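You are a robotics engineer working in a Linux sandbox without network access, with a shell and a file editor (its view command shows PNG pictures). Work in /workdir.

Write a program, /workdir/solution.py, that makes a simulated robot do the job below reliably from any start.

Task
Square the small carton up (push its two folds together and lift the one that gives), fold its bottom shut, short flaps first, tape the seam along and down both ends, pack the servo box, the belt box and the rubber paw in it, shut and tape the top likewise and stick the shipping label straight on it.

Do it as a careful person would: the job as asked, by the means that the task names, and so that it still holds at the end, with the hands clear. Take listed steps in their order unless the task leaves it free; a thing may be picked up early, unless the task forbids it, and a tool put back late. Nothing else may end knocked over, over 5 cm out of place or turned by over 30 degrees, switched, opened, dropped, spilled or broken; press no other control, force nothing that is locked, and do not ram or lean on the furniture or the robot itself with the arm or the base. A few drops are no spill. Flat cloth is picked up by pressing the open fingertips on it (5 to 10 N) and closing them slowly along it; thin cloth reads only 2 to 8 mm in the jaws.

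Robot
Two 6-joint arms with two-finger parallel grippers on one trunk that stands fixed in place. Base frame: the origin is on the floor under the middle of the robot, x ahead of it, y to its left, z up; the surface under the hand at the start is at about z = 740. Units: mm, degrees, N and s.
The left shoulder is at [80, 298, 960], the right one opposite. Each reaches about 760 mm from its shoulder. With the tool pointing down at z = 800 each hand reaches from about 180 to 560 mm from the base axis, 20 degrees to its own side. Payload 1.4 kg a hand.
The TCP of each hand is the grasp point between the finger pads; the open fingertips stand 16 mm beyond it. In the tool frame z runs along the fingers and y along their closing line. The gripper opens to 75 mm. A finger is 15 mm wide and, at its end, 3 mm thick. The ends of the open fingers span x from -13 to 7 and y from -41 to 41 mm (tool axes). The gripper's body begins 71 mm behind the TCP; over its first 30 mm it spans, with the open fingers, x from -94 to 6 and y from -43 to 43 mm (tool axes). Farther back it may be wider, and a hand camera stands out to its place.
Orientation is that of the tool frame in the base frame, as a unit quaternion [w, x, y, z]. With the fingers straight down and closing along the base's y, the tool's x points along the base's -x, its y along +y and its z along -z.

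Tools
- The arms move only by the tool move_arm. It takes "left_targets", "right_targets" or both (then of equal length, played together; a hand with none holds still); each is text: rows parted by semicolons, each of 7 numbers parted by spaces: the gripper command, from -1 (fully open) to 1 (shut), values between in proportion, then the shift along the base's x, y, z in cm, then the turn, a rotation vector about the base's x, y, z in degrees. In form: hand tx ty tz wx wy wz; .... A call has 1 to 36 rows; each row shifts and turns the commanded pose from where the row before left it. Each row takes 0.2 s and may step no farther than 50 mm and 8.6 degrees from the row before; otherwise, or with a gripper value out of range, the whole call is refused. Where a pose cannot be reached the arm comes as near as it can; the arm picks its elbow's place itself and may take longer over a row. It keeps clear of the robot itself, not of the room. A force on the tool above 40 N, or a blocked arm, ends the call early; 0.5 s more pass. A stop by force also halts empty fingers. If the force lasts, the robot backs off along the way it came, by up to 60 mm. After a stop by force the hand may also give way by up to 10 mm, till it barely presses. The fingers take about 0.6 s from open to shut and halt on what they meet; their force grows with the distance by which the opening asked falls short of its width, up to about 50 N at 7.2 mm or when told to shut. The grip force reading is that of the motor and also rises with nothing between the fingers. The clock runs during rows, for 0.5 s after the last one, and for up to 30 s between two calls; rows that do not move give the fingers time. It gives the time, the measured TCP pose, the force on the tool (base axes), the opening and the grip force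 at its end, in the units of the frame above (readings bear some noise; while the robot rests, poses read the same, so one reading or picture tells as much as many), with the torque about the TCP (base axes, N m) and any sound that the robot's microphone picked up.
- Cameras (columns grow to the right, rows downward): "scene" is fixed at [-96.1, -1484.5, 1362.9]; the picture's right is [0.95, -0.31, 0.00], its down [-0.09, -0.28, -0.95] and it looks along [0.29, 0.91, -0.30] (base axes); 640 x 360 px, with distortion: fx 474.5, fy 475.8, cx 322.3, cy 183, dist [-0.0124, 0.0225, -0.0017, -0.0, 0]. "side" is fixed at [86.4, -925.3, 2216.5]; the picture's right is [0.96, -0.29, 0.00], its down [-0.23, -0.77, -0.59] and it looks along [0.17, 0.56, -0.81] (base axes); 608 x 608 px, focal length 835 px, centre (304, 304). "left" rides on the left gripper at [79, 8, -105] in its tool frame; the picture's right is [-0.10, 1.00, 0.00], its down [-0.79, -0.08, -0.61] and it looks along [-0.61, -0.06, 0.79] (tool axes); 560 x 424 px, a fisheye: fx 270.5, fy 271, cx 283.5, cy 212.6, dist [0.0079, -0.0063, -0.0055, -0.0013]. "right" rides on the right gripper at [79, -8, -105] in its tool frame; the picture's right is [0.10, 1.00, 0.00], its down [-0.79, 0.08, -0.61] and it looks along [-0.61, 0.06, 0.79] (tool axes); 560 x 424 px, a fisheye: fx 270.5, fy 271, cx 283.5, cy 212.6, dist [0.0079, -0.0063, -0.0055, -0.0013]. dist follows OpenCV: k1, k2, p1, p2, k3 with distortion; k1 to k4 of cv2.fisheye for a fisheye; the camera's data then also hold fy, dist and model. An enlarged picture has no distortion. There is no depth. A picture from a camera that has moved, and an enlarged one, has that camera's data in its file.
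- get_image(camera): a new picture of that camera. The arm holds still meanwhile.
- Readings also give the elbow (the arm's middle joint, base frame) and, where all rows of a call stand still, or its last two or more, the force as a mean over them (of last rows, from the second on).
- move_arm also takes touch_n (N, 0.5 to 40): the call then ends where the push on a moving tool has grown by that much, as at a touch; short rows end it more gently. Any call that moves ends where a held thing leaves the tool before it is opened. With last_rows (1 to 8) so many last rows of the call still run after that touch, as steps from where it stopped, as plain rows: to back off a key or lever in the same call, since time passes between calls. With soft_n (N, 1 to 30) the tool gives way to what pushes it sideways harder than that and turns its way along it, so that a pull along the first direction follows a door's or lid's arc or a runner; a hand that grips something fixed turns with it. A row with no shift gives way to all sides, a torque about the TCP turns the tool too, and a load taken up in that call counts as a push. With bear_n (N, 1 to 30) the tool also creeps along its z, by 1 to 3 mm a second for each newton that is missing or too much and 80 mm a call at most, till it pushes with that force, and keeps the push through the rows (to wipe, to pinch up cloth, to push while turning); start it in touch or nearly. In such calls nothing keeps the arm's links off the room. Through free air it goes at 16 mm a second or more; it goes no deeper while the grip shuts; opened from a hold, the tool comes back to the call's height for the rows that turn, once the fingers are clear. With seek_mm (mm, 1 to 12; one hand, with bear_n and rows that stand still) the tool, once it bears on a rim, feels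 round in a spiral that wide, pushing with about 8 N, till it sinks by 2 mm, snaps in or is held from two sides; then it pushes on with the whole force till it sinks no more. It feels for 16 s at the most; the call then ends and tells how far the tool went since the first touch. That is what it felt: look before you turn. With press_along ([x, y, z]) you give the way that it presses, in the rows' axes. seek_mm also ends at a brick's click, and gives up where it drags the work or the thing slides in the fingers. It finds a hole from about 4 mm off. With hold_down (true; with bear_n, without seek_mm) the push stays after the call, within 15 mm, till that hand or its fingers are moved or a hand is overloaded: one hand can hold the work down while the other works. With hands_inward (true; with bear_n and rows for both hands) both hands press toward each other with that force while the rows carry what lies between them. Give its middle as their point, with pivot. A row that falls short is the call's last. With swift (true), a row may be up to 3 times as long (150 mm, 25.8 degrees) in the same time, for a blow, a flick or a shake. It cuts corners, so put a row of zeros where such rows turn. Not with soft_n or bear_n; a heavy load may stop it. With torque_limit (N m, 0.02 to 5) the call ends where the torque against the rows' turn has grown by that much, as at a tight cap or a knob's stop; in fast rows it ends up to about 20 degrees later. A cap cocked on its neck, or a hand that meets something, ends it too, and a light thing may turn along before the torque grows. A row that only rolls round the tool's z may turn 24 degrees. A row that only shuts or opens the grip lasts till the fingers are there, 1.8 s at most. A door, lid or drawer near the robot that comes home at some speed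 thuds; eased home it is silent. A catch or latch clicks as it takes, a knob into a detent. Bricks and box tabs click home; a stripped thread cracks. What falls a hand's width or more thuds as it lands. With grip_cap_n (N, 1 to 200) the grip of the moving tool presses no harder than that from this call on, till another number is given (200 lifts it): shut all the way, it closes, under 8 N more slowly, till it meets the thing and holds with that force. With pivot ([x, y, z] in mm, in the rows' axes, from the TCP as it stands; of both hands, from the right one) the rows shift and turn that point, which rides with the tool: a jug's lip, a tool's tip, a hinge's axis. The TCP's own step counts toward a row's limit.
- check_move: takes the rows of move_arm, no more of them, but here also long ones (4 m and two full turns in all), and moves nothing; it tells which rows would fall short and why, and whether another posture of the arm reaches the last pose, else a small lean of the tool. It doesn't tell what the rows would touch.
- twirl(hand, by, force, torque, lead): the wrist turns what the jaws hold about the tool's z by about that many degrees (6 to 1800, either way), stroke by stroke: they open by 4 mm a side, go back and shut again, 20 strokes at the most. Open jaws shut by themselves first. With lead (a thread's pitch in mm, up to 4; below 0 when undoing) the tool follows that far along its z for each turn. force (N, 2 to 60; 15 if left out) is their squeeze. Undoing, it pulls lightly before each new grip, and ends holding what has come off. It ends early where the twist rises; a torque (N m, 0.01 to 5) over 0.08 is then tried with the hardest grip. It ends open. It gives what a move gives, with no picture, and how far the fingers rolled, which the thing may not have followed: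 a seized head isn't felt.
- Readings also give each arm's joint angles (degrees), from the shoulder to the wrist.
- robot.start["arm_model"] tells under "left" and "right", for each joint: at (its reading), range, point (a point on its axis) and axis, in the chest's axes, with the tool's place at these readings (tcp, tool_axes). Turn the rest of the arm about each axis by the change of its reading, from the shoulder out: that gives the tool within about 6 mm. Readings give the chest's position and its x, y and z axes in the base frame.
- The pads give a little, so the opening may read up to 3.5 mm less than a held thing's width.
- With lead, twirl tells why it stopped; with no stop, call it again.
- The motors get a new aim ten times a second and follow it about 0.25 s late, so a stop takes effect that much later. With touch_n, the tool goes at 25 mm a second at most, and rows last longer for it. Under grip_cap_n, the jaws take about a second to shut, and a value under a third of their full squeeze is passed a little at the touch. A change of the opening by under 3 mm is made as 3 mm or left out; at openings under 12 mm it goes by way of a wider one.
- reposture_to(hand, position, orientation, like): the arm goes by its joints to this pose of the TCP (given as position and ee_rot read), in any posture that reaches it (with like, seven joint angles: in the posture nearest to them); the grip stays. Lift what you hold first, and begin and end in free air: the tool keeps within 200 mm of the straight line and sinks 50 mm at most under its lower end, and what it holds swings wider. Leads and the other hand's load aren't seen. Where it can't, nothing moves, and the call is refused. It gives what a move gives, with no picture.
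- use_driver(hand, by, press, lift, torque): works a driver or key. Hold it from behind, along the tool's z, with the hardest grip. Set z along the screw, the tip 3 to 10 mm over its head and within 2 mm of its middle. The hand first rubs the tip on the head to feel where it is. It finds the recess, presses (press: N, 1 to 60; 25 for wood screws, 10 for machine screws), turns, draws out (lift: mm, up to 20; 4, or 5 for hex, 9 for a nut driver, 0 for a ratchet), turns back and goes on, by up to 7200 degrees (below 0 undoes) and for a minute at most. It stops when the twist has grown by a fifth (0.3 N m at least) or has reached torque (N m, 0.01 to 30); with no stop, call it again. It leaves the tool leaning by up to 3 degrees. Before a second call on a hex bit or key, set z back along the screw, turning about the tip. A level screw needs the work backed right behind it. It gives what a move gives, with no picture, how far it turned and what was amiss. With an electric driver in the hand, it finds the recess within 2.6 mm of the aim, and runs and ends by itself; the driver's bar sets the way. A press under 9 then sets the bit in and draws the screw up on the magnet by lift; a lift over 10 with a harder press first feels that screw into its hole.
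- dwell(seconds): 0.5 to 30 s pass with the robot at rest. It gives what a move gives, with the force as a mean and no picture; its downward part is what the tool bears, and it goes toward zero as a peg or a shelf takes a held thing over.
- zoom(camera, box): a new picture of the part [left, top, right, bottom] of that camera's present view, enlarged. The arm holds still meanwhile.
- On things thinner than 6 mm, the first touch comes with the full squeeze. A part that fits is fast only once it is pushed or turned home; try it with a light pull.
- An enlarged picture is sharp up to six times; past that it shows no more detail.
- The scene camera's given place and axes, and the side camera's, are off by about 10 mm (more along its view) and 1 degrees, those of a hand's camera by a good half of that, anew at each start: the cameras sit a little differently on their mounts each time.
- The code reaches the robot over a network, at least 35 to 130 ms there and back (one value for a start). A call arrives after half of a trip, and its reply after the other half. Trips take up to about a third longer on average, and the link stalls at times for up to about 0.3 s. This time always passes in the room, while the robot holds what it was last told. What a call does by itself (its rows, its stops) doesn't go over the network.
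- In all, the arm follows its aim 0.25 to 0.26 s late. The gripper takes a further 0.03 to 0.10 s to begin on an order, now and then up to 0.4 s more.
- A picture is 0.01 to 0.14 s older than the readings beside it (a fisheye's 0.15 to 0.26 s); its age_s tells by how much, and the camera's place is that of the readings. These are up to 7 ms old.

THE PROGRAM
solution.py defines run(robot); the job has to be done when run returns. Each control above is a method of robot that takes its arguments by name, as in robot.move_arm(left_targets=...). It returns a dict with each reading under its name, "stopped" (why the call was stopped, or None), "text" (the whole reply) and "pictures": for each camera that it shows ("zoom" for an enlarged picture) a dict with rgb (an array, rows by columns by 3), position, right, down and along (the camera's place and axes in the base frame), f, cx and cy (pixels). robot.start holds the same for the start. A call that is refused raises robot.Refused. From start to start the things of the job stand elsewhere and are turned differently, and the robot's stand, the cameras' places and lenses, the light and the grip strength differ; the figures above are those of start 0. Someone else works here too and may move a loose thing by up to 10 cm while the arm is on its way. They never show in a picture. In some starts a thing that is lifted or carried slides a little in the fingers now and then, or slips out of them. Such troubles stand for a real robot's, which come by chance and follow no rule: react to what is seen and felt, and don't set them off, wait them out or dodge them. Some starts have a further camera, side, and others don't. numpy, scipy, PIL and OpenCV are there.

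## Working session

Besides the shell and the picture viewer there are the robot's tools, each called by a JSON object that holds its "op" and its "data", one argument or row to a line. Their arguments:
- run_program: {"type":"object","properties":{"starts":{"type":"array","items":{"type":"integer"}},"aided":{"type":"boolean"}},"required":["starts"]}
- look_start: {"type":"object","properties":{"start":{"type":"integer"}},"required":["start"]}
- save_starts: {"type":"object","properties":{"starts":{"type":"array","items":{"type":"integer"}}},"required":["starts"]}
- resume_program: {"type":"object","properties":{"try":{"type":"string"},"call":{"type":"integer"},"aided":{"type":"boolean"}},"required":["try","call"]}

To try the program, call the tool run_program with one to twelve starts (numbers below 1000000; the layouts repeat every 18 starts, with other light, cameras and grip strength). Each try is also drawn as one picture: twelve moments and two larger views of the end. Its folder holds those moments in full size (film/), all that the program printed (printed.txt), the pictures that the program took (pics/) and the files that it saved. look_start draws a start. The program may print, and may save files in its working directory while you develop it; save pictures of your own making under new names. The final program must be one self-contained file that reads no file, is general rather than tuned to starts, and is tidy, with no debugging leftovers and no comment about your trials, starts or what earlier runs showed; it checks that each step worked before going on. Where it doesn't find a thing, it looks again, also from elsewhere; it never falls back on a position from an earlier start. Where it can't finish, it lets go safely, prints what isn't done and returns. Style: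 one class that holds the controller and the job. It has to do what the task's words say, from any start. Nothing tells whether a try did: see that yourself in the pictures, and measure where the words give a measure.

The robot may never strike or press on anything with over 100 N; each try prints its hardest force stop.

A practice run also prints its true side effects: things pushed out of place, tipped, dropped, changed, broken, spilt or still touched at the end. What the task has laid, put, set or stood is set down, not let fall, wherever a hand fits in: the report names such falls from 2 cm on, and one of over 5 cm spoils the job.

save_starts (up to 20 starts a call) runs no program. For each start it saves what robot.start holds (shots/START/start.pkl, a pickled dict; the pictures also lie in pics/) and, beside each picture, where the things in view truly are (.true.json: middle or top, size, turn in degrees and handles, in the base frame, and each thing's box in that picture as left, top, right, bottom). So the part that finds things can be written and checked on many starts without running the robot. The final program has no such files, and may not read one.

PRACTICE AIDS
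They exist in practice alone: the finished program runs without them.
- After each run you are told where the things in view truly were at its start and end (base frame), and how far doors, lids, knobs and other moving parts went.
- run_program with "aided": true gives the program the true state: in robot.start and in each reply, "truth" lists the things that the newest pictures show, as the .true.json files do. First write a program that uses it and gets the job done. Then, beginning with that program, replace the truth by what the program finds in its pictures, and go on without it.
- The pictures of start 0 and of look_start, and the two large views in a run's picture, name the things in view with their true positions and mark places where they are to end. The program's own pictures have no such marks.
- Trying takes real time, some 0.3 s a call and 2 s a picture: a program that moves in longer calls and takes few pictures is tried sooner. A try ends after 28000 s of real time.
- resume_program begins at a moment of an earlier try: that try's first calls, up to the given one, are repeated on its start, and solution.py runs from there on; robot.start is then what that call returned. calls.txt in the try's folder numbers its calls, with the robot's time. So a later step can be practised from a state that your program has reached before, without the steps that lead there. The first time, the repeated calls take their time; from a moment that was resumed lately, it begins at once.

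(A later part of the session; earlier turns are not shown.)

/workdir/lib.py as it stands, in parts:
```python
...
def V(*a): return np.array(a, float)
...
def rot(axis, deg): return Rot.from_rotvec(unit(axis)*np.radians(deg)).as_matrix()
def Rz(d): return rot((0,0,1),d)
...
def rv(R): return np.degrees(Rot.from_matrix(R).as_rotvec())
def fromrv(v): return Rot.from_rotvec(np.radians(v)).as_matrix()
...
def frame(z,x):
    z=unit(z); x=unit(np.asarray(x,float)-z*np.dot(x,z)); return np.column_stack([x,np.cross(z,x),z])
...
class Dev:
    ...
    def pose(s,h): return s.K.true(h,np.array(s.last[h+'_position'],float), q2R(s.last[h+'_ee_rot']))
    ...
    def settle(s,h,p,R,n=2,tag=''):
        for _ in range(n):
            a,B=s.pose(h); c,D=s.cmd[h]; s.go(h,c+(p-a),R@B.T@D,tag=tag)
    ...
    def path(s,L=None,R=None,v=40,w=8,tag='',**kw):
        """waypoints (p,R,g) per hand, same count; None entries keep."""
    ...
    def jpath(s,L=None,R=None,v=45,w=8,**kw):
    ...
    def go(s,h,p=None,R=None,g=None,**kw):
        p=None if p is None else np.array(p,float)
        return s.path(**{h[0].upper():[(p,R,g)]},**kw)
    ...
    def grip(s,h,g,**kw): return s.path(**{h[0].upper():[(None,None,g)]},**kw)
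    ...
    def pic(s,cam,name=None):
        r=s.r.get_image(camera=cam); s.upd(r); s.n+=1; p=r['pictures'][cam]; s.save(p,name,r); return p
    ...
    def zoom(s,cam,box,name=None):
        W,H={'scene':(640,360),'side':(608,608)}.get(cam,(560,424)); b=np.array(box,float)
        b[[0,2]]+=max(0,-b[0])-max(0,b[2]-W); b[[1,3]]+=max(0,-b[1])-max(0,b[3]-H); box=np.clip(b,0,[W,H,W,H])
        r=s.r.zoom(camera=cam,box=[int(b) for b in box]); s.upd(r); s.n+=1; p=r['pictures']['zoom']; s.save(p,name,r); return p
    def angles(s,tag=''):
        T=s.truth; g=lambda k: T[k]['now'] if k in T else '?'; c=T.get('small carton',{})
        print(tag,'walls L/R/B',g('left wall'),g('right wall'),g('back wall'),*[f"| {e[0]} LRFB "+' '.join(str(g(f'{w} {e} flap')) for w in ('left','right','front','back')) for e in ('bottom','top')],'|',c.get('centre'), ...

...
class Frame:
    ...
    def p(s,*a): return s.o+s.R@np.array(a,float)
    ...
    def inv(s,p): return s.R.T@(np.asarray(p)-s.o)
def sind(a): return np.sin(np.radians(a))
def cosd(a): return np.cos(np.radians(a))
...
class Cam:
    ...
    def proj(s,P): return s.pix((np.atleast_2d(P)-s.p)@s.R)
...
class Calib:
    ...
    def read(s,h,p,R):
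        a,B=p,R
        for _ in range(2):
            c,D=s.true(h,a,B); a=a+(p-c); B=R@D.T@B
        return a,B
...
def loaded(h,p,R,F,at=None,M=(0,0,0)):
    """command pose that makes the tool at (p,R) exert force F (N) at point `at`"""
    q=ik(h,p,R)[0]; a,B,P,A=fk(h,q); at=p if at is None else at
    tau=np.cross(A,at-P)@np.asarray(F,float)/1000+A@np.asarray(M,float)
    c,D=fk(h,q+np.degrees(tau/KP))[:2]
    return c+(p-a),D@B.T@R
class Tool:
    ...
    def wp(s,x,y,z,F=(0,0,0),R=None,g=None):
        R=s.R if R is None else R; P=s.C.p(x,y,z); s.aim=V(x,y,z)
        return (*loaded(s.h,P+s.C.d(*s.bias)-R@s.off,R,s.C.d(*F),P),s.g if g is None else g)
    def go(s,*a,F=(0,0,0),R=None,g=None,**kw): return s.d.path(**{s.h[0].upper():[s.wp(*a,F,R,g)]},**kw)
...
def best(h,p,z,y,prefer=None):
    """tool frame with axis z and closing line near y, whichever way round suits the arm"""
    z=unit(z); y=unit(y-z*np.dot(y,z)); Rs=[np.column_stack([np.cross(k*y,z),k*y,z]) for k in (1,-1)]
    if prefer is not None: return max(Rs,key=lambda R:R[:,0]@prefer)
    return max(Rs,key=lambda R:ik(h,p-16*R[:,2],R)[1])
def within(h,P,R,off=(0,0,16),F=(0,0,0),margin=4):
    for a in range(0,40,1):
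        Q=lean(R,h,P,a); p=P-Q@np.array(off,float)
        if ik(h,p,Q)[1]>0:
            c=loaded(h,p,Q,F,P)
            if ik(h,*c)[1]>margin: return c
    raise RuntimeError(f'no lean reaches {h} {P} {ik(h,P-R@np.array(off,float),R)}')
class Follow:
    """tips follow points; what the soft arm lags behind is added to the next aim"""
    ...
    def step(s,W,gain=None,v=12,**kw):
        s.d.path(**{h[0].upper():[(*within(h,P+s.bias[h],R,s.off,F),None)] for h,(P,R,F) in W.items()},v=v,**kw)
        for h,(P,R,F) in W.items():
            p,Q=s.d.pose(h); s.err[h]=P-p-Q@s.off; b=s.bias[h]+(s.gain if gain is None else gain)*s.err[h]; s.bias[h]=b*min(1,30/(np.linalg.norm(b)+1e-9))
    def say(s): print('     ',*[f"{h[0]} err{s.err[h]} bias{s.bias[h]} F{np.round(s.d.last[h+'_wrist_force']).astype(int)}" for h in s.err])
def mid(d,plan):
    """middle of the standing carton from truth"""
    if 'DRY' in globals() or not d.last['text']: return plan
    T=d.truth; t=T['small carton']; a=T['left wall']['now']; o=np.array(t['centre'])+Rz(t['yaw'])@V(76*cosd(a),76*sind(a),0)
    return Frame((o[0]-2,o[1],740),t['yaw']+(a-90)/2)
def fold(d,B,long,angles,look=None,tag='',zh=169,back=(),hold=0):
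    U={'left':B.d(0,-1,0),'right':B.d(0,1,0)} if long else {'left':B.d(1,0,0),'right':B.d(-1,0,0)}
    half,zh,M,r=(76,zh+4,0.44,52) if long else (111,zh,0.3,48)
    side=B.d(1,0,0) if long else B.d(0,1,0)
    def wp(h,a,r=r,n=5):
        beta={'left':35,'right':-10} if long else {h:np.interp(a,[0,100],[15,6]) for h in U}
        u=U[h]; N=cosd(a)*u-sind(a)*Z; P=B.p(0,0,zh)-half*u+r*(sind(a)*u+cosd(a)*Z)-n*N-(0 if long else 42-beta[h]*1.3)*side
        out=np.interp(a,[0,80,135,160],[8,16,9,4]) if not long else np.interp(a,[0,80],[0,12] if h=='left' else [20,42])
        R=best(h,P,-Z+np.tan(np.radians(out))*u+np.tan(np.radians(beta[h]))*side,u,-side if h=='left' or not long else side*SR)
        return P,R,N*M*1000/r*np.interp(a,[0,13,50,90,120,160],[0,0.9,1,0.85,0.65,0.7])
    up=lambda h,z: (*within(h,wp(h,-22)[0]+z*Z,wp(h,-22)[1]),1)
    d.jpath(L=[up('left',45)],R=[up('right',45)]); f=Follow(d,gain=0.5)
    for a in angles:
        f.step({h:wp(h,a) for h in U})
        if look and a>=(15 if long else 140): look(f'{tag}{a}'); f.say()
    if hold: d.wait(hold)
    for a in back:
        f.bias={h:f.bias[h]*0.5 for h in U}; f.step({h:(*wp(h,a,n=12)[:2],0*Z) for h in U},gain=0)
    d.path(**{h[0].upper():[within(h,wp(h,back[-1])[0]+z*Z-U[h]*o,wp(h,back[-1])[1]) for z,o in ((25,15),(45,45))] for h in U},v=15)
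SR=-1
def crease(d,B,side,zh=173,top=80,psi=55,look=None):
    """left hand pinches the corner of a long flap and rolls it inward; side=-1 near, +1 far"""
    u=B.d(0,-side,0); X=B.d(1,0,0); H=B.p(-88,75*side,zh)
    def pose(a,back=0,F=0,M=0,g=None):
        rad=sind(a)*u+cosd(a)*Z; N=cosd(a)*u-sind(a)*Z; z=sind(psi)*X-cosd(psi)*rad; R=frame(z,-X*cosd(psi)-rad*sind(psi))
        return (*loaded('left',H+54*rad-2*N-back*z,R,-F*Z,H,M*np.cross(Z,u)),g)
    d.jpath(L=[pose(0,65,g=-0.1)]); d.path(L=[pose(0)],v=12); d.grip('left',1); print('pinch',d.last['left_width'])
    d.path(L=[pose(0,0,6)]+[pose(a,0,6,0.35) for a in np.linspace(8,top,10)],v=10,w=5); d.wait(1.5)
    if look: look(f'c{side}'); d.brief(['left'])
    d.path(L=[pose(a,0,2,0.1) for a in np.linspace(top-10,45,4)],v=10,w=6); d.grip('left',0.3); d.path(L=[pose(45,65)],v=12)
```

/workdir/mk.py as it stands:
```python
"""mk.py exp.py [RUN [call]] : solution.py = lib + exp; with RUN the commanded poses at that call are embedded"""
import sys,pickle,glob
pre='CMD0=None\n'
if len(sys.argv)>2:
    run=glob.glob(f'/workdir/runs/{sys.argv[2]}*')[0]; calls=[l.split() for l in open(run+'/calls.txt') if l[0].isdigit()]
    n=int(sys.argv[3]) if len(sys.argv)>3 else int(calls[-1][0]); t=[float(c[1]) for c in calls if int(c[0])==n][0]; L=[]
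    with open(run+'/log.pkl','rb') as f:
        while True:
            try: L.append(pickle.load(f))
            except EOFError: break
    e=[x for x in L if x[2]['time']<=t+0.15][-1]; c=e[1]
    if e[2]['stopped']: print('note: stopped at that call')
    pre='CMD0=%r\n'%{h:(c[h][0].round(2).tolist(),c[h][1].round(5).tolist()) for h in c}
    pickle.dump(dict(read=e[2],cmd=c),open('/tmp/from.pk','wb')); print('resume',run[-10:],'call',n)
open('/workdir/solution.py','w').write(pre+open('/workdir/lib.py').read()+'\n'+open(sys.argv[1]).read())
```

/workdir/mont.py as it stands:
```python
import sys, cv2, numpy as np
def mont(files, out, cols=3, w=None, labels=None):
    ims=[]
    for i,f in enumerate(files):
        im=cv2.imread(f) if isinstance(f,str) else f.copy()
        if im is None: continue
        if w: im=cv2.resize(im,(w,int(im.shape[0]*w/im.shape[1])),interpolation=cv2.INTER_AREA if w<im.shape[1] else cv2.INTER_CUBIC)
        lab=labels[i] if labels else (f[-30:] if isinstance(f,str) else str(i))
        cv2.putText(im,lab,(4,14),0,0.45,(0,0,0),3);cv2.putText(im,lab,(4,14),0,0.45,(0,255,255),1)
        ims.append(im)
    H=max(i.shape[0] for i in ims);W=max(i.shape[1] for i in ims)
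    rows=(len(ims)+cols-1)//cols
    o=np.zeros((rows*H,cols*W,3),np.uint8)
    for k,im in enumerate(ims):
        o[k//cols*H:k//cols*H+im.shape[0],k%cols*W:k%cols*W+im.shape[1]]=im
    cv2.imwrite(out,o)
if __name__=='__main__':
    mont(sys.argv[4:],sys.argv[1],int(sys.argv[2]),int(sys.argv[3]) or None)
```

View /workdir/v/a.png

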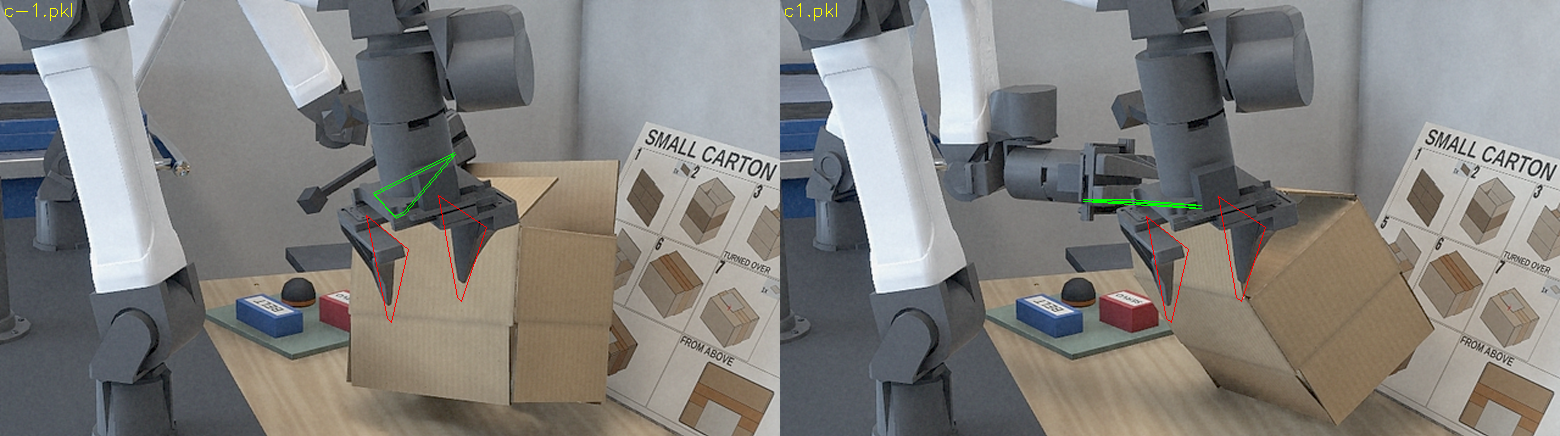

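```bash
cd /workdir && python3 - <<'EOF'
s=open('lib.py').read()
s=s.replace("np.interp(a,[0,80,135,160],[8,16,9,4])","np.interp(a,[0,80,120,150,175],[8,16,10,-2,-12])")
s=s.replace("(76,zh+4,0.44,52)","(76,zh+4,0.4,56)")
s=s.replace("def wp(h,a,r=r,n=5):\n        beta={'left':35","def wp(h,a,r=r,n=2):\n        beta={'left':35")
open('lib.py','w').write(s)
EOF
cat > e.py <<'EOF'
def run(robot):
    d=Dev(robot); d.pic('scene')
    def look(n,w=120):
        d.zoom('scene',[320-w,160-w*0.56,320+w,160+w*0.56],n); d.angles(n)
    def hold(B,up=0):
        R=B.R@frame(V(0,sind(35),-cosd(35)),V(0,-1,0)); return B.p(-111,-25,226+up),R,None
    B=Frame((385,0,740),-90); d.path(L=[hold(B,12)],v=15,w=4)
    B1=Frame((410,-55,740),-66); d.path(L=[hold(B1,12),hold(B1,0)],v=15,w=4); d.grip('left',-0.3); d.path(L=[hold(B1,50)]); look('a0')
    B1=Frame((430,-45,740),-60)
    B=mid(d,B1); print(B.o); fold(d,B,False,[-22,0,15,30,45,60,75,90,105,120,135,150,162,172],look,'s',back=(150,130,110,85,60),hold=2); look('sx')
    B=mid(d,B1)
    fold(d,B,True,[-22,0,15,30,45,60,75,85],look,'l',back=(65,45),hold=3); look('lx')
EOF
python3 mk.py e.py 036 81 && python3 dry.py 0 036_start0/a1.pkl -g
```

```text
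resume 036_start0 call 81
dry ok, t=44
call: armgap lowL lowR marginL marginR beam
0: 345 182 182 46 29 65 | 1: 236 182 182 22 29 65 | 2: 236 182 182 25 29 65 | 3: 237 182 182 13 29 65 | 4: 196 182 182 14 5 65 | 5: 196 182 182 19 8 65 | 6: 163 182 182 24 16 65 | 7: 107 182 182 26 13 65 | 8: 116 182 182 33 11 65 | 9: 126 182 182 35 10 65 | 10: 127 182 182 36 10 65 | 11: 124 178 180 36 10 65 | 12: 110 168 170 33 12 65 | 13: 96 161 161 30 15 65 | 14: 83 153 152 27 19 65 | 15: 53 145 143 19 22 65 | 16: 29 138 136 11 25 65 | 17: 13 134 132 5 27 65 | 18: 8 130 130 5 28 65 | 19: 6 133 131 8 26 65 | 20: 27 147 143 22 22 65 | 21: 61 162 158 30 17 65 | 22: 81 181 176 34 13 65 | 23: 101 182 182 31 12 65 | 24: 121 182 182 26 6 65 | 25: 109 182 182 5 8 65 | 26: 151 182 182 14 29 65 | 27: 111 182 182 32 32 65 | 28: 49 182 182 31 30 65 | 29: 58 182 182 27 29 65 | 30: 67 182 182 26 28 65 | 31: 66 182 182 27 27 65 | 32: 65 182 170 29 27 65 | 33: 58 177 166 33 27 65 | 34: 51 182 177 33 27 65 | 35: 66 182 182 34 28 65 | 36: 87 182 182 8 29 65
```

```bash
cd /workdir && sed -i 's/\[8,16,10,-2,-12\]/[8,16,11,2,-7]/' lib.py && python3 mk.py e.py 036 81 && python3 dry.py 0 036_start0/a1.pkl -g | tail -1 | cut -c380-560
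```

```text
resume 036_start0 call 81
 29 18 65 | 15: 69 144 142 23 22 65 | 16: 54 138 135 18 25 65 | 17: 39 134 132 12 27 65 | 18: 29 132 129 8 28 65 | 19: 28 134 131 12 25 65 | 20: 45 148 143 27 22 65 | 21: 66 163 158
```

{"op": "resume_program", "data": {
  "try": "036_start0",
  "call": 81,
  "aided": true
}}

```text
start 0: the program ran to its end; ended at 203 s after 52 calls; force stops 0; side effects: none; picture: runs/042_start0/film.png
truly, at the start (base frame, mm): small carton middle [419.0, -71.0, 742.0], turned -84.0 degrees; servo box middle [389.0, 236.0, 764.0], turned 114.0 degrees; small carton inside top [377.0, -75.0, 818.0], turned -84.0 degrees; belt box middle [294.0, 255.0, 761.0], turned 109.0 degrees; rubber paw middle [350.0, 333.0, 764.0], turned -69.0 degrees; shipping label middle [541.0, 209.0, 815.0], turned -98.0 degrees; order board middle [335.0, 271.0, 744.0], turned 111.0 degrees; small carton left bottom flap middle [334.0, -45.0, 748.0], turned to 0.0 degrees (shut 90.0, open 0.0); small carton front bottom flap middle [333.0, -80.0, 742.0], turned to 0.0 degrees (shut 90.0, open 0.0); small carton left wall middle [416.0, -36.0, 748.0], turned to 2.0 degrees (shut 90.0, open 0.0); small carton back bottom flap middle [348.0, -229.0, 751.0], turned to 0.0 degrees (shut 90.0, open 0.0); label feeder middle [567.0, 205.0, 777.0], turned -98.0 degrees; small carton right bottom flap middle [356.0, -264.0, 744.0], turned to -0.0 degrees (shut 90.0, open 0.0); small carton back wall middle [434.0, -221.0, 751.0], turned to 178.0 degrees (shut 90.0, open 0.0); small carton left top flap middle [498.0, -28.0, 748.0], turned to 0.0 degrees (shut 90.0, open 0.0); small carton front top flap middle [505.0, -63.0, 742.0],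 turned to 0.0 degrees (shut 90.0, open 0.0)
truly, at the end (base frame, mm): small carton middle [350.0, -98.0, 864.0], turned -58.0 degrees; servo box middle [389.0, 236.0, 764.0], turned 114.0 degrees; small carton inside top [415.0, -58.0, 906.0], turned -58.0 degrees; belt box middle [294.0, 255.0, 761.0], turned 109.0 degrees; rubber paw middle [350.0, 333.0, 764.0], turned -69.0 degrees; shipping label middle [541.0, 209.0, 815.0], turned -98.0 degrees; small carton front bottom flap middle [374.0, -83.0, 937.0], turned to 48.2 degrees (shut 90.0, open 0.0); small carton back bottom flap middle [461.0, -37.0, 939.0], turned to 44.6 degrees (shut 90.0, open 0.0); small carton back wall middle [484.0, -22.0, 864.0], turned to 92.6 degrees (shut 90.0, open 0.0); small carton left bottom flap middle [376.0, 2.0, 903.0], turned to 98.1 degrees (shut 90.0, open 0.0); small carton right bottom flap middle [457.0, -122.0, 902.0], turned to 98.7 degrees (shut 90.0, open 0.0); small carton right wall middle [476.0, -155.0, 864.0], turned to 87.4 degrees (shut 90.0, open 0.0); small carton left wall middle [358.0, 35.0, 864.0], turned to 87.4 degrees (shut 90.0, open 0.0); small carton front top flap middle [354.0, -95.0, 778.0], turned to 7.0 degrees (shut 90.0, open 0.0); small carton back top flap middle [484.0, -22.0, 778.0], turned to -0.2 degrees (shut 90.0, open 0.0); small carton right top flap middle [476.0, -155.0, 781.0], turned to -0.1 degrees (shut 90.0, open 0.0)
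truly, parts that move: small carton left bottom flap turns from 90 (shut) to 0 (open) degrees: 0 at the start, -1.3 to 169 on the way, 98.1 at the end; small carton front bottom flap turns from 90 (shut) to 0 (open) degrees: 0 at the start, -3 to 85.9 on the way, 48.2 at the end; small carton left wall turns from 90 (shut) to 0 (open) degrees: 2 at the start, 2 to 87.5 on the way, 87.4 at the end; small carton back bottom flap turns from 90 (shut) to 0 (open) degrees: 0 at the start, -2.6 to 80.2 on the way, 44.6 at the end; small carton right bottom flap turns from 90 (shut) to 0 (open) degrees: -0 at the start, -0.9 to 171.1 on the way, 98.7 at the end; small carton back wall turns from 90 (shut) to 0 (open) degrees: 178 at the start, 92.5 to 178 on the way, 92.6 at the end; small carton left top flap turns from 90 (shut) to 0 (open) degrees: 0 at the start, 0 to 0 on the way, 0 at the end; small carton front top flap turns from 90 (shut) to 0 (open) degrees: 0 at the start, 0 to 10 on the way, 7 at the end
.5 0.6 | t LRFB 0.0 ? 4.8 1.5 | [361.0, -83.0, 864.0] -62.0 90 call 6
[429.  -53.3 740. ]
s150 walls L/R/B 87.4 87.4 92.6 | b LRFB 150.6 147.9 -1.5 -1.5 | t LRFB 0.0 -0.1 9.3 1.5 | [354.0, -92.0, 863.0] -61.0 90 call 20
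      l err[ 4.1 -3.8  4.2] bias[-5.4  0.8 -8. ] F[0 0 0] r err[ 0.8 -0.8  1.3] bias[ 1.5  3.8 -4.7] F[-2  2  2]
s162 walls L/R/B 87.5 87.5 92.5 | b LRFB 162.5 159.4 -1.5 -1.5 | t LRFB 0.0 -0.1 6.8 1.5 | [354.0, -94.0, 864.0] -60.0 90 call 22
      l err[ 5.6 -2.5  2.7] bias[-2.6 -0.4 -6.7] F[ 0 -1 -2] r err[-0.1 -0.7  0.7] bias[ 1.5  3.4 -4.4] F[-2  3  2]
s172 walls L/R/B 87.5 87.5 92.5 | b LRFB 169.0 171.0 -1.5 -1.5 | t LRFB 0.0 -0.1 6.3 1.5 | [353.0, -94.0, 865.0] -61.0 90 call 24
      l err[3.  0.1 0.7] bias[-1.1 -0.4 -6.3] F[ 0  0 -1] r err[0.5 0.7 0.1] bias[ 1.7  3.8 -4.3] F[-2  2  0]
sx walls L/R/B 87.5 87.5 92.5 | b LRFB 98.1 98.8 -1.5 -1.5 | t LRFB 0.0 -0.1 6.3 1.5 | [352.0, -93.0, 864.0] -61.0 90 call 32
l15 walls L/R/B 87.4 87.4 92.6 | b LRFB 98.1 98.7 13.7 13.2 | t LRFB 0.0 -0.1 6.3 -0.1 | [351.0, -97.0, 864.0] -58.0 90 call 37
      l err[ 3.  -1.2  2.6] bias[-0.3  0.4  0.4] F[5 3 2] r err[-0.2  4.4 -1.1] bias[ 2.6  5.2 -2.1] F[-3 -2  3]
l30 walls L/R/B 87.4 87.4 92.6 | b LRFB 98.1 98.7 28.7 16.3 | t LRFB 0.0 -0.1 6.3 -0.1 | [351.0, -97.0, 864.0] -58.0 90 call 39
      l err[-6.1 -5.8 -1.1] bias[-3.4 -2.5 -0.2] F[8 2 5] r err[-0.1  2.8  0.1] bias[ 2.5  6.6 -2.1] F[-3 -4  4]
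l45 walls L/R/B 87.4 87.4 92.6 | b LRFB 98.1 98.7 44.3 32.2 | t LRFB 0.0 -0.1 6.6 -0.4 | [351.0, -98.0, 864.0] -58.0 90 call 41
      l err[-5.5 -4.1 -2. ] bias[-6.1 -4.5 -1.2] F[6 2 6] r err[0.3 1.8 1.3] bias[ 2.7  7.5 -1.4] F[-1 -2  6]
l60 walls L/R/B 87.4 87.4 92.6 | b LRFB 98.1 98.7 58.9 52.9 | t LRFB 0.0 -0.1 6.7 -0.5 | [351.0, -98.0, 864.0] -58.0 90 call 43
      l err[-2.2 -1.6 -1.1] bias[-7.2 -5.3 -1.7] F[4 1 5] r err[1.  1.3 1.7] bias[ 3.2  8.2 -0.5] F[-2 -2  7]
l75 walls L/R/B 87.4 87.4 92.6 | b LRFB 98.1 98.7 75.4 68.1 | t LRFB 0.0 -0.1 6.8 -0.6 | [350.0, -98.0, 864.0] -58.0 90 call 45
      l err[-1.7 -0.9 -1.8] bias[-8.  -5.7 -2.7] F[2 0 6] r err[1.2 0.7 3.1] bias[3.8 8.5 1. ] F[ 0 -2  6]
l85 walls L/R/B 87.4 87.4 92.6 | b LRFB 98.1 98.7 85.6 80.0 | t LRFB 0.0 -0.1 7.0 -0.8 | [350.0, -98.0, 864.0] -58.0 90 call 47
      l err[-0.7 -0.3 -1.2] bias[-8.3 -5.9 -3.2] F[2 1 5] r err[2.  0.3 3.4] bias[4.8 8.7 2.7] F[ 0 -2  5]
lx walls L/R/B 87.4 87.4 92.6 | b LRFB 98.1 98.7 48.2 44.6 | t LRFB 0.0 -0.1 7.0 -0.2 | [350.0, -98.0, 864.0] -58.0 90 call 52
```

```bash
cd /workdir && cp e.py e_fold.py && python3 - <<'EOF'
s=open('lib.py').read()
i=s.index('def crease('); s=s[:i]
s+='''
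RO=V(143,-45,29); COM=V(15,-5,26); GW=5.0
class Gun:
    def __init__(s,d,tau=15,x=-70,flip=1):
        s.d=d; s.GP=V(x,-15,20); s.Rg=frame(V(sind(tau),0,-cosd(tau)),V(1 if flip else -1,0,0)); s.bias=np.zeros(3); s.rb=np.zeros(3)
    def Q(s,t,lam): return rot(np.cross(Z,t),lam)@np.column_stack([-Z,-t,np.cross(Z,t)])
    def wp(s,P,Q,F=(0,0,0),w=1):
        s.aim=(P,Q); Q=fromrv(s.rb)@Q; P=P+s.bias; W=V(0,0,GW*w)
        return (*loaded('right',P+Q@(s.GP-RO),Q@s.Rg,np.array(F)+W,P,np.cross(Q@(COM-RO),W)/1000),1)
    def now(s): p,R=s.d.pose('right'); Q=R@s.Rg.T; return p+Q@(RO-s.GP),Q
    def learn(s,gain=0.7,axes=np.eye(3)):
        P,Q=s.now(); s.err=s.aim[0]-P; s.er=rv(s.aim[1]@Q.T); s.bias=s.bias+gain*axes@s.err; s.rb=s.rb+gain*s.er
'''
open('lib.py','w').write(s)
EOF
cat > e.py <<'EOF'
def run(robot):
    d=Dev(robot); st=d.pic('scene'); S=Cam(st); T=Cam(d.pic('side')); seen=set(d.truth)
    def look(n,at,w=70,cam='scene'):
        u=(S if cam=='scene' else T).proj(at)[0]; k=0.56 if cam=='scene' else 1; d.zoom(cam,[u[0]-w,u[1]-w*k,u[0]+w,u[1]+w*k],n); d.angles(n)
        for k,t in d.truth.items():
            if k not in seen and 'flap' not in k and 'wall' not in k: seen.add(k); print('   new',t)
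    B1=Frame((415,-58,740),-59); B=mid(d,B1); G=Frame((400,-502,740),8); g=Gun(d)
    G1=Frame(G.p(*g.GP)-Rz(18)@g.GP,18); R=G1.R@g.Rg
    RL=best('left',B.p(-60,0,230),B.d(0.55,0,-1),B.d(0,1,0),B.d(-1,0,0))
    d.jpath(R=[(G1.p(*g.GP+V(-10,0,150)),R,-0.6)],L=[(*within('left',B.p(-70,0,255),RL),-1)]); d.go('right',G1.p(*g.GP+V(-10,0,45))); d.go('right',G1.p(*g.GP),v=10); d.settle('right',G1.p(*g.GP),R,1)
    d.grip('right',1,tag='grip'); look('a0',G.p(0,0,50)); print(d.truth.get('red tape gun'))
    d.path(R=[g.wp(G1.p(*RO+V(0,0,z)),G1.R,w=w) for z,w in ((5,1),(130,1))],v=15); look('a1',G.p(0,0,130)); print(d.truth.get('red tape gun'),g.now()[0],G1.p(*RO+V(0,0,130)))
    f=Follow(d,gain=0.4)
    for z,F,gg in ((222,0,-1),(205,6,-1),(190,10,-0.6),(180,13,0),(177,15,0.2)):
        d.g['left']=gg; f.step({'left':(B.p(-70,0,z),RL,-F*Z)}); f.say()
    look('a2',B.p(0,0,170)); B=mid(d,B1); t=B.d(-1,0,0)
    d.jpath(R=[g.wp(B.p(190,0,200),g.Q(t,0)),g.wp(B.p(160,0,140),g.Q(t,3))]); g.learn(0.9); d.path(R=[g.wp(B.p(150,0,140),g.Q(t,3))]); g.learn(0.9); print(g.bias,g.rb,g.err,g.er)
    look('a3',B.p(130,0,170),45); look('a3s',B.p(130,0,170),70,'side')
EOF
python3 mk.py e.py 042 && python3 dry.py 0 042_start0/lx.pkl -g
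```

```text
resume 042_start0 call 133
dry ok, t=21
call: armgap lowL lowR marginL marginR beam
0: 91 182 155 9 11 65 | 1: 347 182 50 33 11 65 | 2: 352 182 5 33 9 65 | 3: 353 182 5 33 9 65 | 4: 353 182 5 33 9 65 | 5: 344 182 16 33 9 65 | 6: 343 182 155 36 9 65 | 7: 342 182 155 41 9 65 | 8: 348 161 155 41 9 65 | 9: 356 152 155 39 9 65 | 10: 356 144 155 38 9 65 | 11: 192 144 164 38 14 65 | 12: 175 144 182 38 61 65
```

{"op": "resume_program", "data": {
  "try": "042_start0",
  "call": 133,
  "aided": true
}}

```text
start 0: the program ran to its end; ended at 229 s after 20 calls; force stops 0; side effects: parcel back bottom is still touched; parcel front bottom is still touched; parcel gun is still touched; picture: runs/043_start0/film.png
truly, at the start (base frame, mm): small carton middle [419.0, -71.0, 742.0], turned -84.0 degrees; servo box middle [389.0, 236.0, 764.0], turned 114.0 degrees; small carton inside top [377.0, -75.0, 818.0], turned -84.0 degrees; belt box middle [294.0, 255.0, 761.0], turned 109.0 degrees; rubber paw middle [350.0, 333.0, 764.0], turned -69.0 degrees; shipping label middle [541.0, 209.0, 815.0], turned -98.0 degrees; order board middle [335.0, 271.0, 744.0], turned 111.0 degrees; small carton left bottom flap middle [334.0, -45.0, 748.0], turned to 0.0 degrees (shut 90.0, open 0.0); small carton front bottom flap middle [333.0, -80.0, 742.0], turned to 0.0 degrees (shut 90.0, open 0.0); small carton left wall middle [416.0, -36.0, 748.0], turned to 2.0 degrees (shut 90.0, open 0.0); small carton back bottom flap middle [348.0, -229.0, 751.0], turned to 0.0 degrees (shut 90.0, open 0.0); label feeder middle [567.0, 205.0, 777.0], turned -98.0 degrees; small carton right bottom flap middle [356.0, -264.0, 744.0], turned to -0.0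 degrees (shut 90.0, open 0.0); small carton back wall middle [434.0, -221.0, 751.0], turned to 178.0 degrees (shut 90.0, open 0.0); small carton left top flap middle [498.0, -28.0, 748.0], turned to 0.0 degrees (shut 90.0, open 0.0); small carton front top flap middle [505.0, -63.0, 742.0], turned to 0.0 degrees (shut 90.0, open 0.0)
truly, at the end (base frame, mm): small carton middle [350.0, -96.0, 864.0], turned -58.0 degrees; servo box middle [389.0, 236.0, 764.0], turned 114.0 degrees; small carton inside top [415.0, -56.0, 906.0], turned -58.0 degrees; belt box middle [294.0, 255.0, 761.0], turned 109.0 degrees; rubber paw middle [350.0, 333.0, 764.0], turned -69.0 degrees; shipping label middle [541.0, 209.0, 815.0], turned -98.0 degrees; small carton left bottom flap middle [377.0, 4.0, 903.0], turned to 98.0 degrees (shut 90.0, open 0.0); small carton left wall middle [359.0, 37.0, 864.0], turned to 87.4 degrees (shut 90.0, open 0.0); small carton front bottom flap middle [383.0, -76.0, 912.0], turned to 90.4 degrees (shut 90.0, open 0.0); small carton back bottom flap middle [452.0, -41.0, 912.0], turned to 90.5 degrees (shut 90.0, open 0.0); red tape gun middle [517.0, -226.0, 1029.0], turned -8.0 degrees; small carton back wall middle [484.0, -21.0, 864.0], turned to 92.6 degrees (shut 90.0, open 0.0); small carton left top flap middle [359.0, 37.0, 781.0], turned to 0.0 degrees (shut 90.0, open 0.0); small carton right bottom flap middle [457.0, -121.0, 902.0], turned to 98.6 degrees (shut 90.0, open 0.0); small carton front top flap middle [354.0, -94.0, 778.0], turned to 6.3 degrees (shut 90.0, open 0.0); small carton back top flap middle [484.0, -21.0, 778.0], turned to 1.0 degrees (shut 90.0, open 0.0)
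truly, parts that move: small carton left bottom flap turns from 90 (shut) to 0 (open) degrees: 0 at the start, -1.3 to 169 on the way, 98 at the end; small carton front bottom flap turns from 90 (shut) to 0 (open) degrees: 0 at the start, -3 to 90.4 on the way, 90.4 at the end; small carton left wall turns from 90 (shut) to 0 (open) degrees: 2 at the start, 2 to 87.5 on the way, 87.4 at the end; small carton back bottom flap turns from 90 (shut) to 0 (open) degrees: 0 at the start, -2.6 to 90.5 on the way, 90.5 at the end; small carton right bottom flap turns from 90 (shut) to 0 (open) degrees: -0 at the start, -0.9 to 171.1 on the way, 98.6 at the end; small carton back wall turns from 90 (shut) to 0 (open) degrees: 178 at the start, 92.5 to 178 on the way, 92.6 at the end; small carton left top flap turns from 90 (shut) to 0 (open) degrees: 0 at the start, 0 to 0 on the way, 0 at the end; small carton front top flap turns from 90 (shut) to 0 (open) degrees: 0 at the start, 0 to 10 on the way, 6.3 at the end
grip t=212.3 | r p[ 332.9 -525.9  758.6] e[-1.  -5.9  2.9] er[-0.4  0.8 -0.4] F[-1.9  1.7  0.7] w21.8
a0 walls L/R/B 87.4 87.4 92.6 | b LRFB 98.1 98.7 48.2 44.6 | t LRFB 0.0 -0.1 7.0 -0.2 | [350.0, -98.0, 864.0] -58.0 90 call 8
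   new {'name': 'red tape gun', 'centre': [396.0, -486.0, 769.0], 'size': [307.0, 125.0, 58.0], 'yaw': 17.0, 'tilt': 0, 'foot_top_z': [740.0, 798.0], 'handles': [[312.0, -531.0, 769.0]]}
{'name': 'red tape gun', 'centre': [396.0, -486.0, 769.0], 'size': [307.0, 125.0, 58.0], 'yaw': 17.0, 'tilt': 0, 'foot_top_z': [740.0, 798.0], 'handles': [[312.0, -531.0, 769.0]]}
a1 walls L/R/B 87.4 87.4 92.6 | b LRFB 98.1 98.7 48.2 44.6 | t LRFB 0.0 -0.1 7.0 -0.2 | [350.0, -98.0, 864.0] -58.0 90 call 10
{'name': 'red tape gun', 'centre': [395.0, -488.0, 898.0], 'size': [307.0, 125.0, 58.0], 'yaw': 18.0, 'tilt': 0, 'foot_top_z': [868.0, 928.0], 'handles': [[312.0, -534.0, 898.0]]} [ 544.6 -490.7  897.2] [ 544.6 -489.3  899. ]
      l err[ 0.5  3.3 -3.4] bias[ 0.2  1.3 -1.3] F[ 2 -2  1]
      l err[ 5.3 -2.5  3.5] bias[2.3 0.3 0.1] F[ 3 -3  6]
      l err[ 4.7 -4.2 -0.7] bias[ 4.2 -1.3 -0.2] F[0 0 8]
      l err[ 7.1 -5.2  5. ] bias[ 7.  -3.4  1.8] F[ 0  1 10]
      l err[ 7.1 -5.9  6.2] bias[ 9.9 -5.8  4.3] F[-4  2 11]
a2 walls L/R/B 87.4 87.4 92.6 | b LRFB 98.0 98.6 90.3 90.5 | t LRFB 0.0 -0.1 6.3 1.0 | [350.0, -96.0, 864.0] -58.0 90 call 16
[ 0.1  0.2 -3.5] [-1.1  0.1  0.1] [-2.8 -0.1 -4.6] [-0.4  0.8  0. ]
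a3 walls L/R/B 87.4 87.4 92.6 | b LRFB 98.0 98.6 90.4 90.5 | t LRFB 0.0 -0.1 6.3 1.0 | [350.0, -96.0, 864.0] -58.0 90 call 19
a3s walls L/R/B 87.4 87.4 92.6 | b LRFB 98.0 98.6 90.4 90.5 | t LRFB 0.0 -0.1 6.3 1.0 | [350.0, -96.0, 864.0] -58.0 90 call 20
```

```bash
cd /workdir && python3 mont.py v/a.png 3 520 runs/043_start0/{a0,a1,a2,a3,a3s}.png runs/043_start0/film/11*
```

```text
(no output)
```

View /workdir/v/a.png

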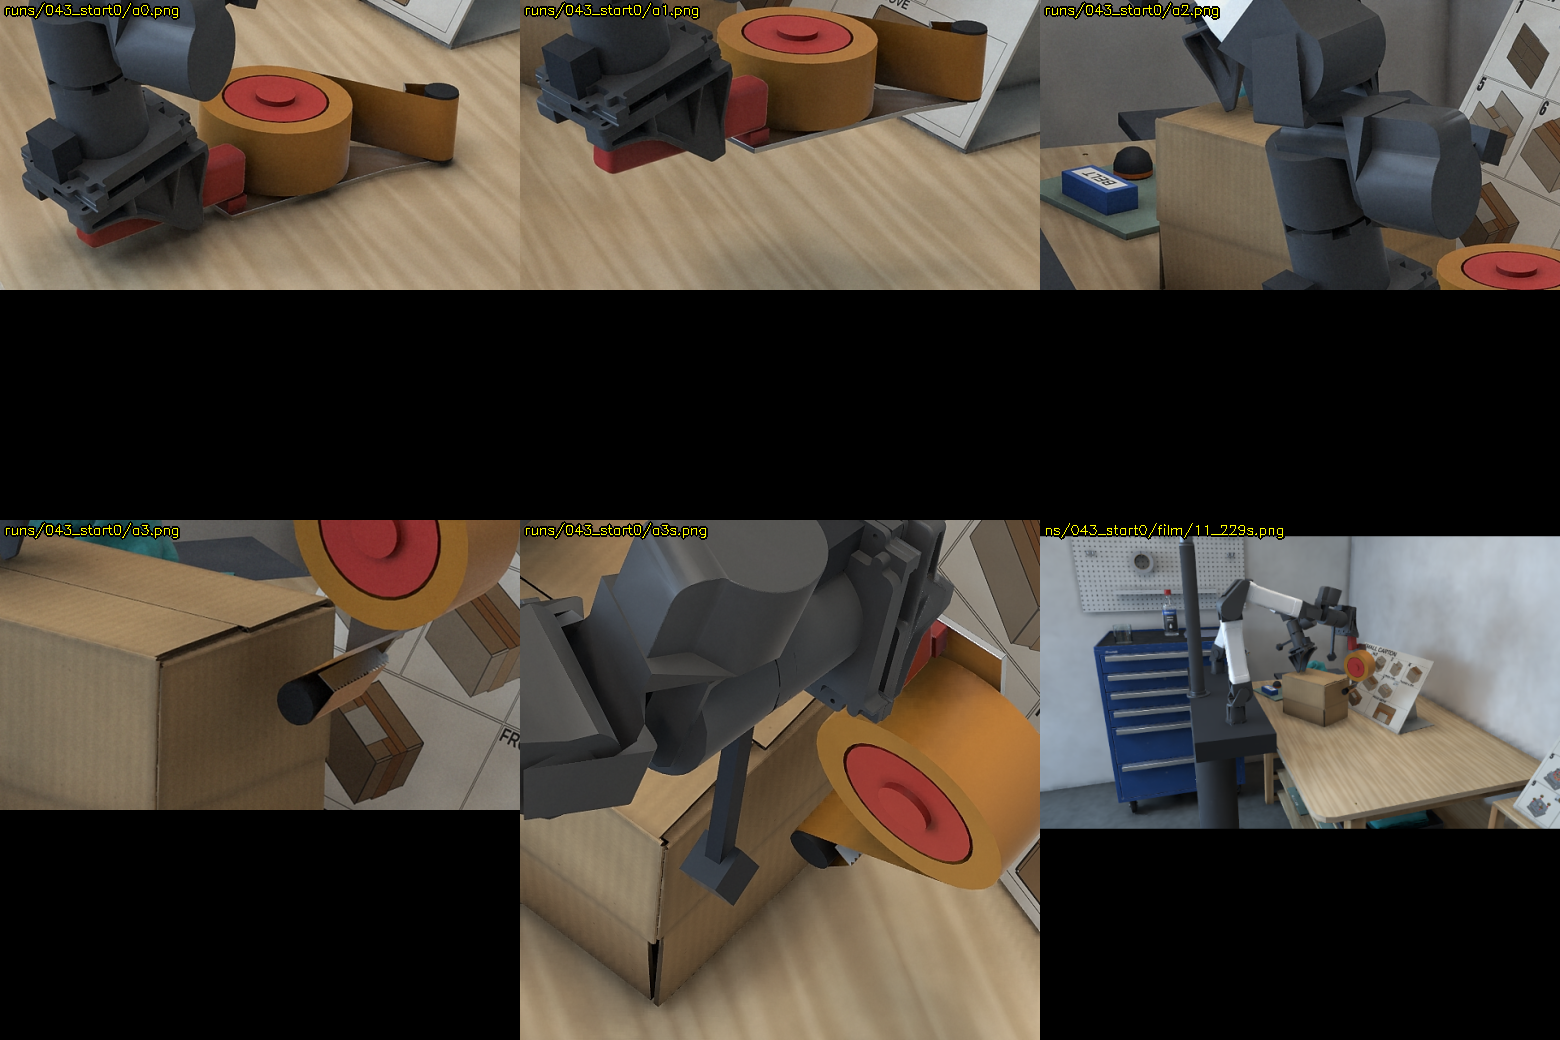

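```bash
cd /workdir && cp e.py e_hold.py && cat >> lib.py <<'EOF'
def extra(d):
    for l in d.last['text'].split('\n'):
        if l and not l.startswith(('left_','right_','time','chest')): print('      >',l[:200])
class Eye:
    def __init__(s,d): s.d=d; s.S=Cam(d.pic('scene')); s.T=Cam(d.pic('side')); s.seen=set(d.truth)
    def __call__(s,n,at,w=70,cam='scene',say=True):
        d=s.d; u=(s.S if cam=='scene' else s.T).proj(at)[0]; k=0.56 if cam=='scene' else 1; d.zoom(cam,[u[0]-w,u[1]-w*k,u[0]+w,u[1]+w*k],n)
        if say: d.angles(n)
        for k,t in d.truth.items():
            if k not in s.seen and 'flap' not in k and 'wall' not in k: s.seen.add(k); print('   new',t)
EOF
cat > e.py <<'EOF'
def run(robot):
    d=Dev(robot); look=Eye(d); g=Gun(d); g.bias=V(0,0,-3); g.rb=V(-1,0,0)
    B=mid(d,Frame((415,-58,740),-59)); t=B.d(-1,0,0)
    for i,(x,z,lam,fx,fz) in enumerate([(130,138,3,0,0),(125.5,138,3,-4,0),(125.5,160,5,-4,1),(124,178,8,-4,-1),(112,186,10,-2,-4),(80,186,15,-2,-4),(40,186,22,-2,-4),(0,186,25,-2,-4)]):
        d.path(R=[g.wp(B.p(x,0,z),g.Q(t,lam),B.d(fx,0,fz))],v=8,w=3); g.learn(0.5,np.outer(B.d(0,1,0),B.d(0,1,0))); extra(d)
        look(f'b{i}',B.p(min(x,110),0,170),45); print('     roller',B.inv(g.now()[0]),'F',B.R.T@d.last['right_wrist_force'],'er',g.er)
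EOF
python3 mk.py e.py 043 && python3 dry.py 0 043_start0/a3.pkl -g
```

```text
resume 043_start0 call 153
dry ok, t=12
call: armgap lowL lowR marginL marginR beam
0: 180 125 182 43 60 65 | 1: 170 125 182 43 61 65 | 2: 166 125 182 43 64 65 | 3: 156 125 182 43 68 65 | 4: 139 125 182 43 70 65 | 5: 99 125 182 43 67 65 | 6: 46 125 182 43 65 65 | 7: 4 125 182 43 55 65
```

{"op": "resume_program", "data": {
  "try": "043_start0",
  "call": 153,
  "aided": true
}}

```text
start 0: the program ran to its end; ended at 243 s after 18 calls; force stops 0; side effects: parcel back bottom is still touched; parcel front bottom is still touched; parcel gun is still touched; picture: runs/044_start0/film.png
truly, at the start (base frame, mm): small carton middle [419.0, -71.0, 742.0], turned -84.0 degrees; servo box middle [389.0, 236.0, 764.0], turned 114.0 degrees; small carton inside top [377.0, -75.0, 818.0], turned -84.0 degrees; belt box middle [294.0, 255.0, 761.0], turned 109.0 degrees; rubber paw middle [350.0, 333.0, 764.0], turned -69.0 degrees; shipping label middle [541.0, 209.0, 815.0], turned -98.0 degrees; order board middle [335.0, 271.0, 744.0], turned 111.0 degrees; small carton left bottom flap middle [334.0, -45.0, 748.0], turned to 0.0 degrees (shut 90.0, open 0.0); small carton front bottom flap middle [333.0, -80.0, 742.0], turned to 0.0 degrees (shut 90.0, open 0.0); small carton left wall middle [416.0, -36.0, 748.0], turned to 2.0 degrees (shut 90.0, open 0.0); small carton back bottom flap middle [348.0, -229.0, 751.0], turned to 0.0 degrees (shut 90.0, open 0.0); label feeder middle [567.0, 205.0, 777.0], turned -98.0 degrees; small carton right bottom flap middle [356.0, -264.0, 744.0], turned to -0.0 degrees (shut 90.0, open 0.0); small carton back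 wall middle [434.0, -221.0, 751.0], turned to 178.0 degrees (shut 90.0, open 0.0); small carton left top flap middle [498.0, -28.0, 748.0], turned to 0.0 degrees (shut 90.0, open 0.0); small carton front top flap middle [505.0, -63.0, 742.0], turned to 0.0 degrees (shut 90.0, open 0.0)
truly, at the end (base frame, mm): small carton middle [341.0, -81.0, 876.0], turned -58.0 degrees; servo box middle [389.0, 236.0, 764.0], turned 114.0 degrees; small carton inside top [404.0, -36.0, 918.0], turned -58.0 degrees; belt box middle [294.0, 255.0, 761.0], turned 109.0 degrees; rubber paw middle [350.0, 333.0, 764.0], turned -69.0 degrees; shipping label middle [541.0, 209.0, 815.0], turned -98.0 degrees; small carton left bottom flap middle [366.0, 23.0, 906.0], turned to 98.0 degrees (shut 90.0, open 0.0); small carton left wall middle [351.0, 51.0, 862.0], turned to 87.5 degrees (shut 90.0, open 0.0); small carton front bottom flap middle [371.0, -56.0, 924.0], turned to 90.5 degrees (shut 90.0, open 0.0); small carton back bottom flap middle [440.0, -21.0, 924.0], turned to 90.6 degrees (shut 90.0, open 0.0); red tape gun middle [436.0, -121.0, 1062.0], turned -63.0 degrees; small carton back wall middle [476.0, -6.0, 877.0], turned to 92.5 degrees (shut 90.0, open 0.0); small carton right bottom flap middle [446.0, -101.0, 924.0], turned to 98.6 degrees (shut 90.0, open 0.0); small carton left top flap middle [356.0, 42.0, 780.0], turned to 0.0 degrees (shut 90.0, open 0.0); small carton front top flap middle [351.0, -88.0, 791.0], turned to 6.3 degrees (shut 90.0, open 0.0); small carton back top flap middle [481.0, -16.0, 791.0], turned to 1.0 degrees (shut 90.0, open 0.0)
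truly, parts that move: small carton left bottom flap turns from 90 (shut) to 0 (open) degrees: 0 at the start, 0 to 98.1 on the way, 98 at the end; small carton front bottom flap turns from 90 (shut) to 0 (open) degrees: 0 at the start, 0 to 90.5 on the way, 90.5 at the end; small carton left wall turns from 90 (shut) to 0 (open) degrees: 2 at the start, 2 to 87.5 on the way, 87.5 at the end; small carton back bottom flap turns from 90 (shut) to 0 (open) degrees: 0 at the start, 0 to 90.6 on the way, 90.6 at the end; small carton right bottom flap turns from 90 (shut) to 0 (open) degrees: -0 at the start, -0 to 98.7 on the way, 98.6 at the end; small carton back wall turns from 90 (shut) to 0 (open) degrees: 178 at the start, 92.5 to 178 on the way, 92.5 at the end; small carton left top flap turns from 90 (shut) to 0 (open) degrees: 0 at the start, 0 to 0 on the way, 0 at the end; small carton front top flap turns from 90 (shut) to 0 (open) degrees: 0 at the start, 0 to 7 on the way, 6.3 at the end
      > right joints allow a turn about the tool's z of: [130.0, -100.0]
b0 walls L/R/B 87.4 87.4 92.6 | b LRFB 98.0 98.6 90.4 90.5 | t LRFB 0.0 ? 6.3 1.0 | [350.0, -96.0, 864.0] -58.0 90 call 4
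     roller [132.5   0.9 137.5] F [ 2.   2.9 -2.3] er [0.4 0.7 0.3]
      > right joints allow a turn about the tool's z of: [120.0, -110.0]
b1 walls L/R/B 87.4 87.4 92.6 | b LRFB 98.0 98.6 90.4 90.5 | t LRFB 0.0 ? 6.3 1.0 | [350.0, -96.0, 864.0] -58.0 90 call 6
     roller [119.5  -0.4 136.6] F [ 3.5  0.2 -4. ] er [-0.7 -0.5 -0.3]
      > right joints allow a turn about the tool's z of: [120.0, -110.0]
b2 walls L/R/B 87.4 87.4 92.6 | b LRFB 98.0 98.6 90.4 90.5 | t LRFB 0.0 ? 6.3 1.0 | [350.0, -96.0, 864.0] -58.0 90 call 8
     roller [119.    3.5 158.8] F [ 4.4 -1.4 -6.9] er [-0.4  0.1  0.1]
      > right joints allow a turn about the tool's z of: [120.0, -100.0]
b3 walls L/R/B 87.4 87.4 92.6 | b LRFB 98.0 98.6 90.4 90.5 | t LRFB 0.0 ? 6.3 1.0 | [350.0, -96.0, 864.0] -58.0 90 call 10
     roller [118.9  -5.  165.4] F [ 3.7 -0.4 -5.4] er [ 0.4 -1.5  0.1]
      > right joints allow a turn about the tool's z of: [130.0, -100.0]
b4 walls L/R/B 87.4 87.4 92.6 | b LRFB 98.0 98.6 90.4 90.5 | t LRFB 0.0 ? 6.3 1.0 | [350.0, -96.0, 864.0] -58.0 90 call 12
     roller [118.4 -15.4 162.8] F [ 5.3  3.4 -1.9] er [ 2.6 -2.3  1.2]
      > right joints allow a turn about the tool's z of: [130.0, -100.0]
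b5 walls L/R/B 87.4 87.4 92.6 | b LRFB 98.0 98.6 90.4 90.5 | t LRFB 0.0 ? 6.3 1.0 | [350.0, -95.0, 864.0] -58.0 90 call 14
     roller [115.4 -18.7 164.5] F [ 6.7  2.9 -1.7] er [ 5.6 -0.3  2.6]
      > right joints allow a turn about the tool's z of: [130.0, -50.0]
b6 walls L/R/B 87.5 87.4 92.5 | b LRFB 98.0 98.6 90.5 90.6 | t LRFB 0.0 ? 6.3 1.0 | [346.0, -89.0, 869.0] -58.0 90 call 16
     roller [102.1 -20.5 173.5] F [ 8.4 -0.6 -2.3] er [6.6 1.2 3.3]
      > right joints allow a turn about the tool's z of: [130.0, -20.0]
b7 walls L/R/B 87.5 87.4 92.5 | b LRFB 98.0 98.6 90.5 90.6 | t LRFB 0.0 ? 6.3 1.0 | [341.0, -81.0, 876.0] -58.0 90 call 18
     roller [ 85.8 -19.5 172.8] F [ 9.4 -3.1 -2.4] er [6.5 1.3 3.6]
```

```bash
cd /workdir && python3 mont.py v/a.png 3 520 runs/044_start0/b?.png
```

```text
(no output)
```

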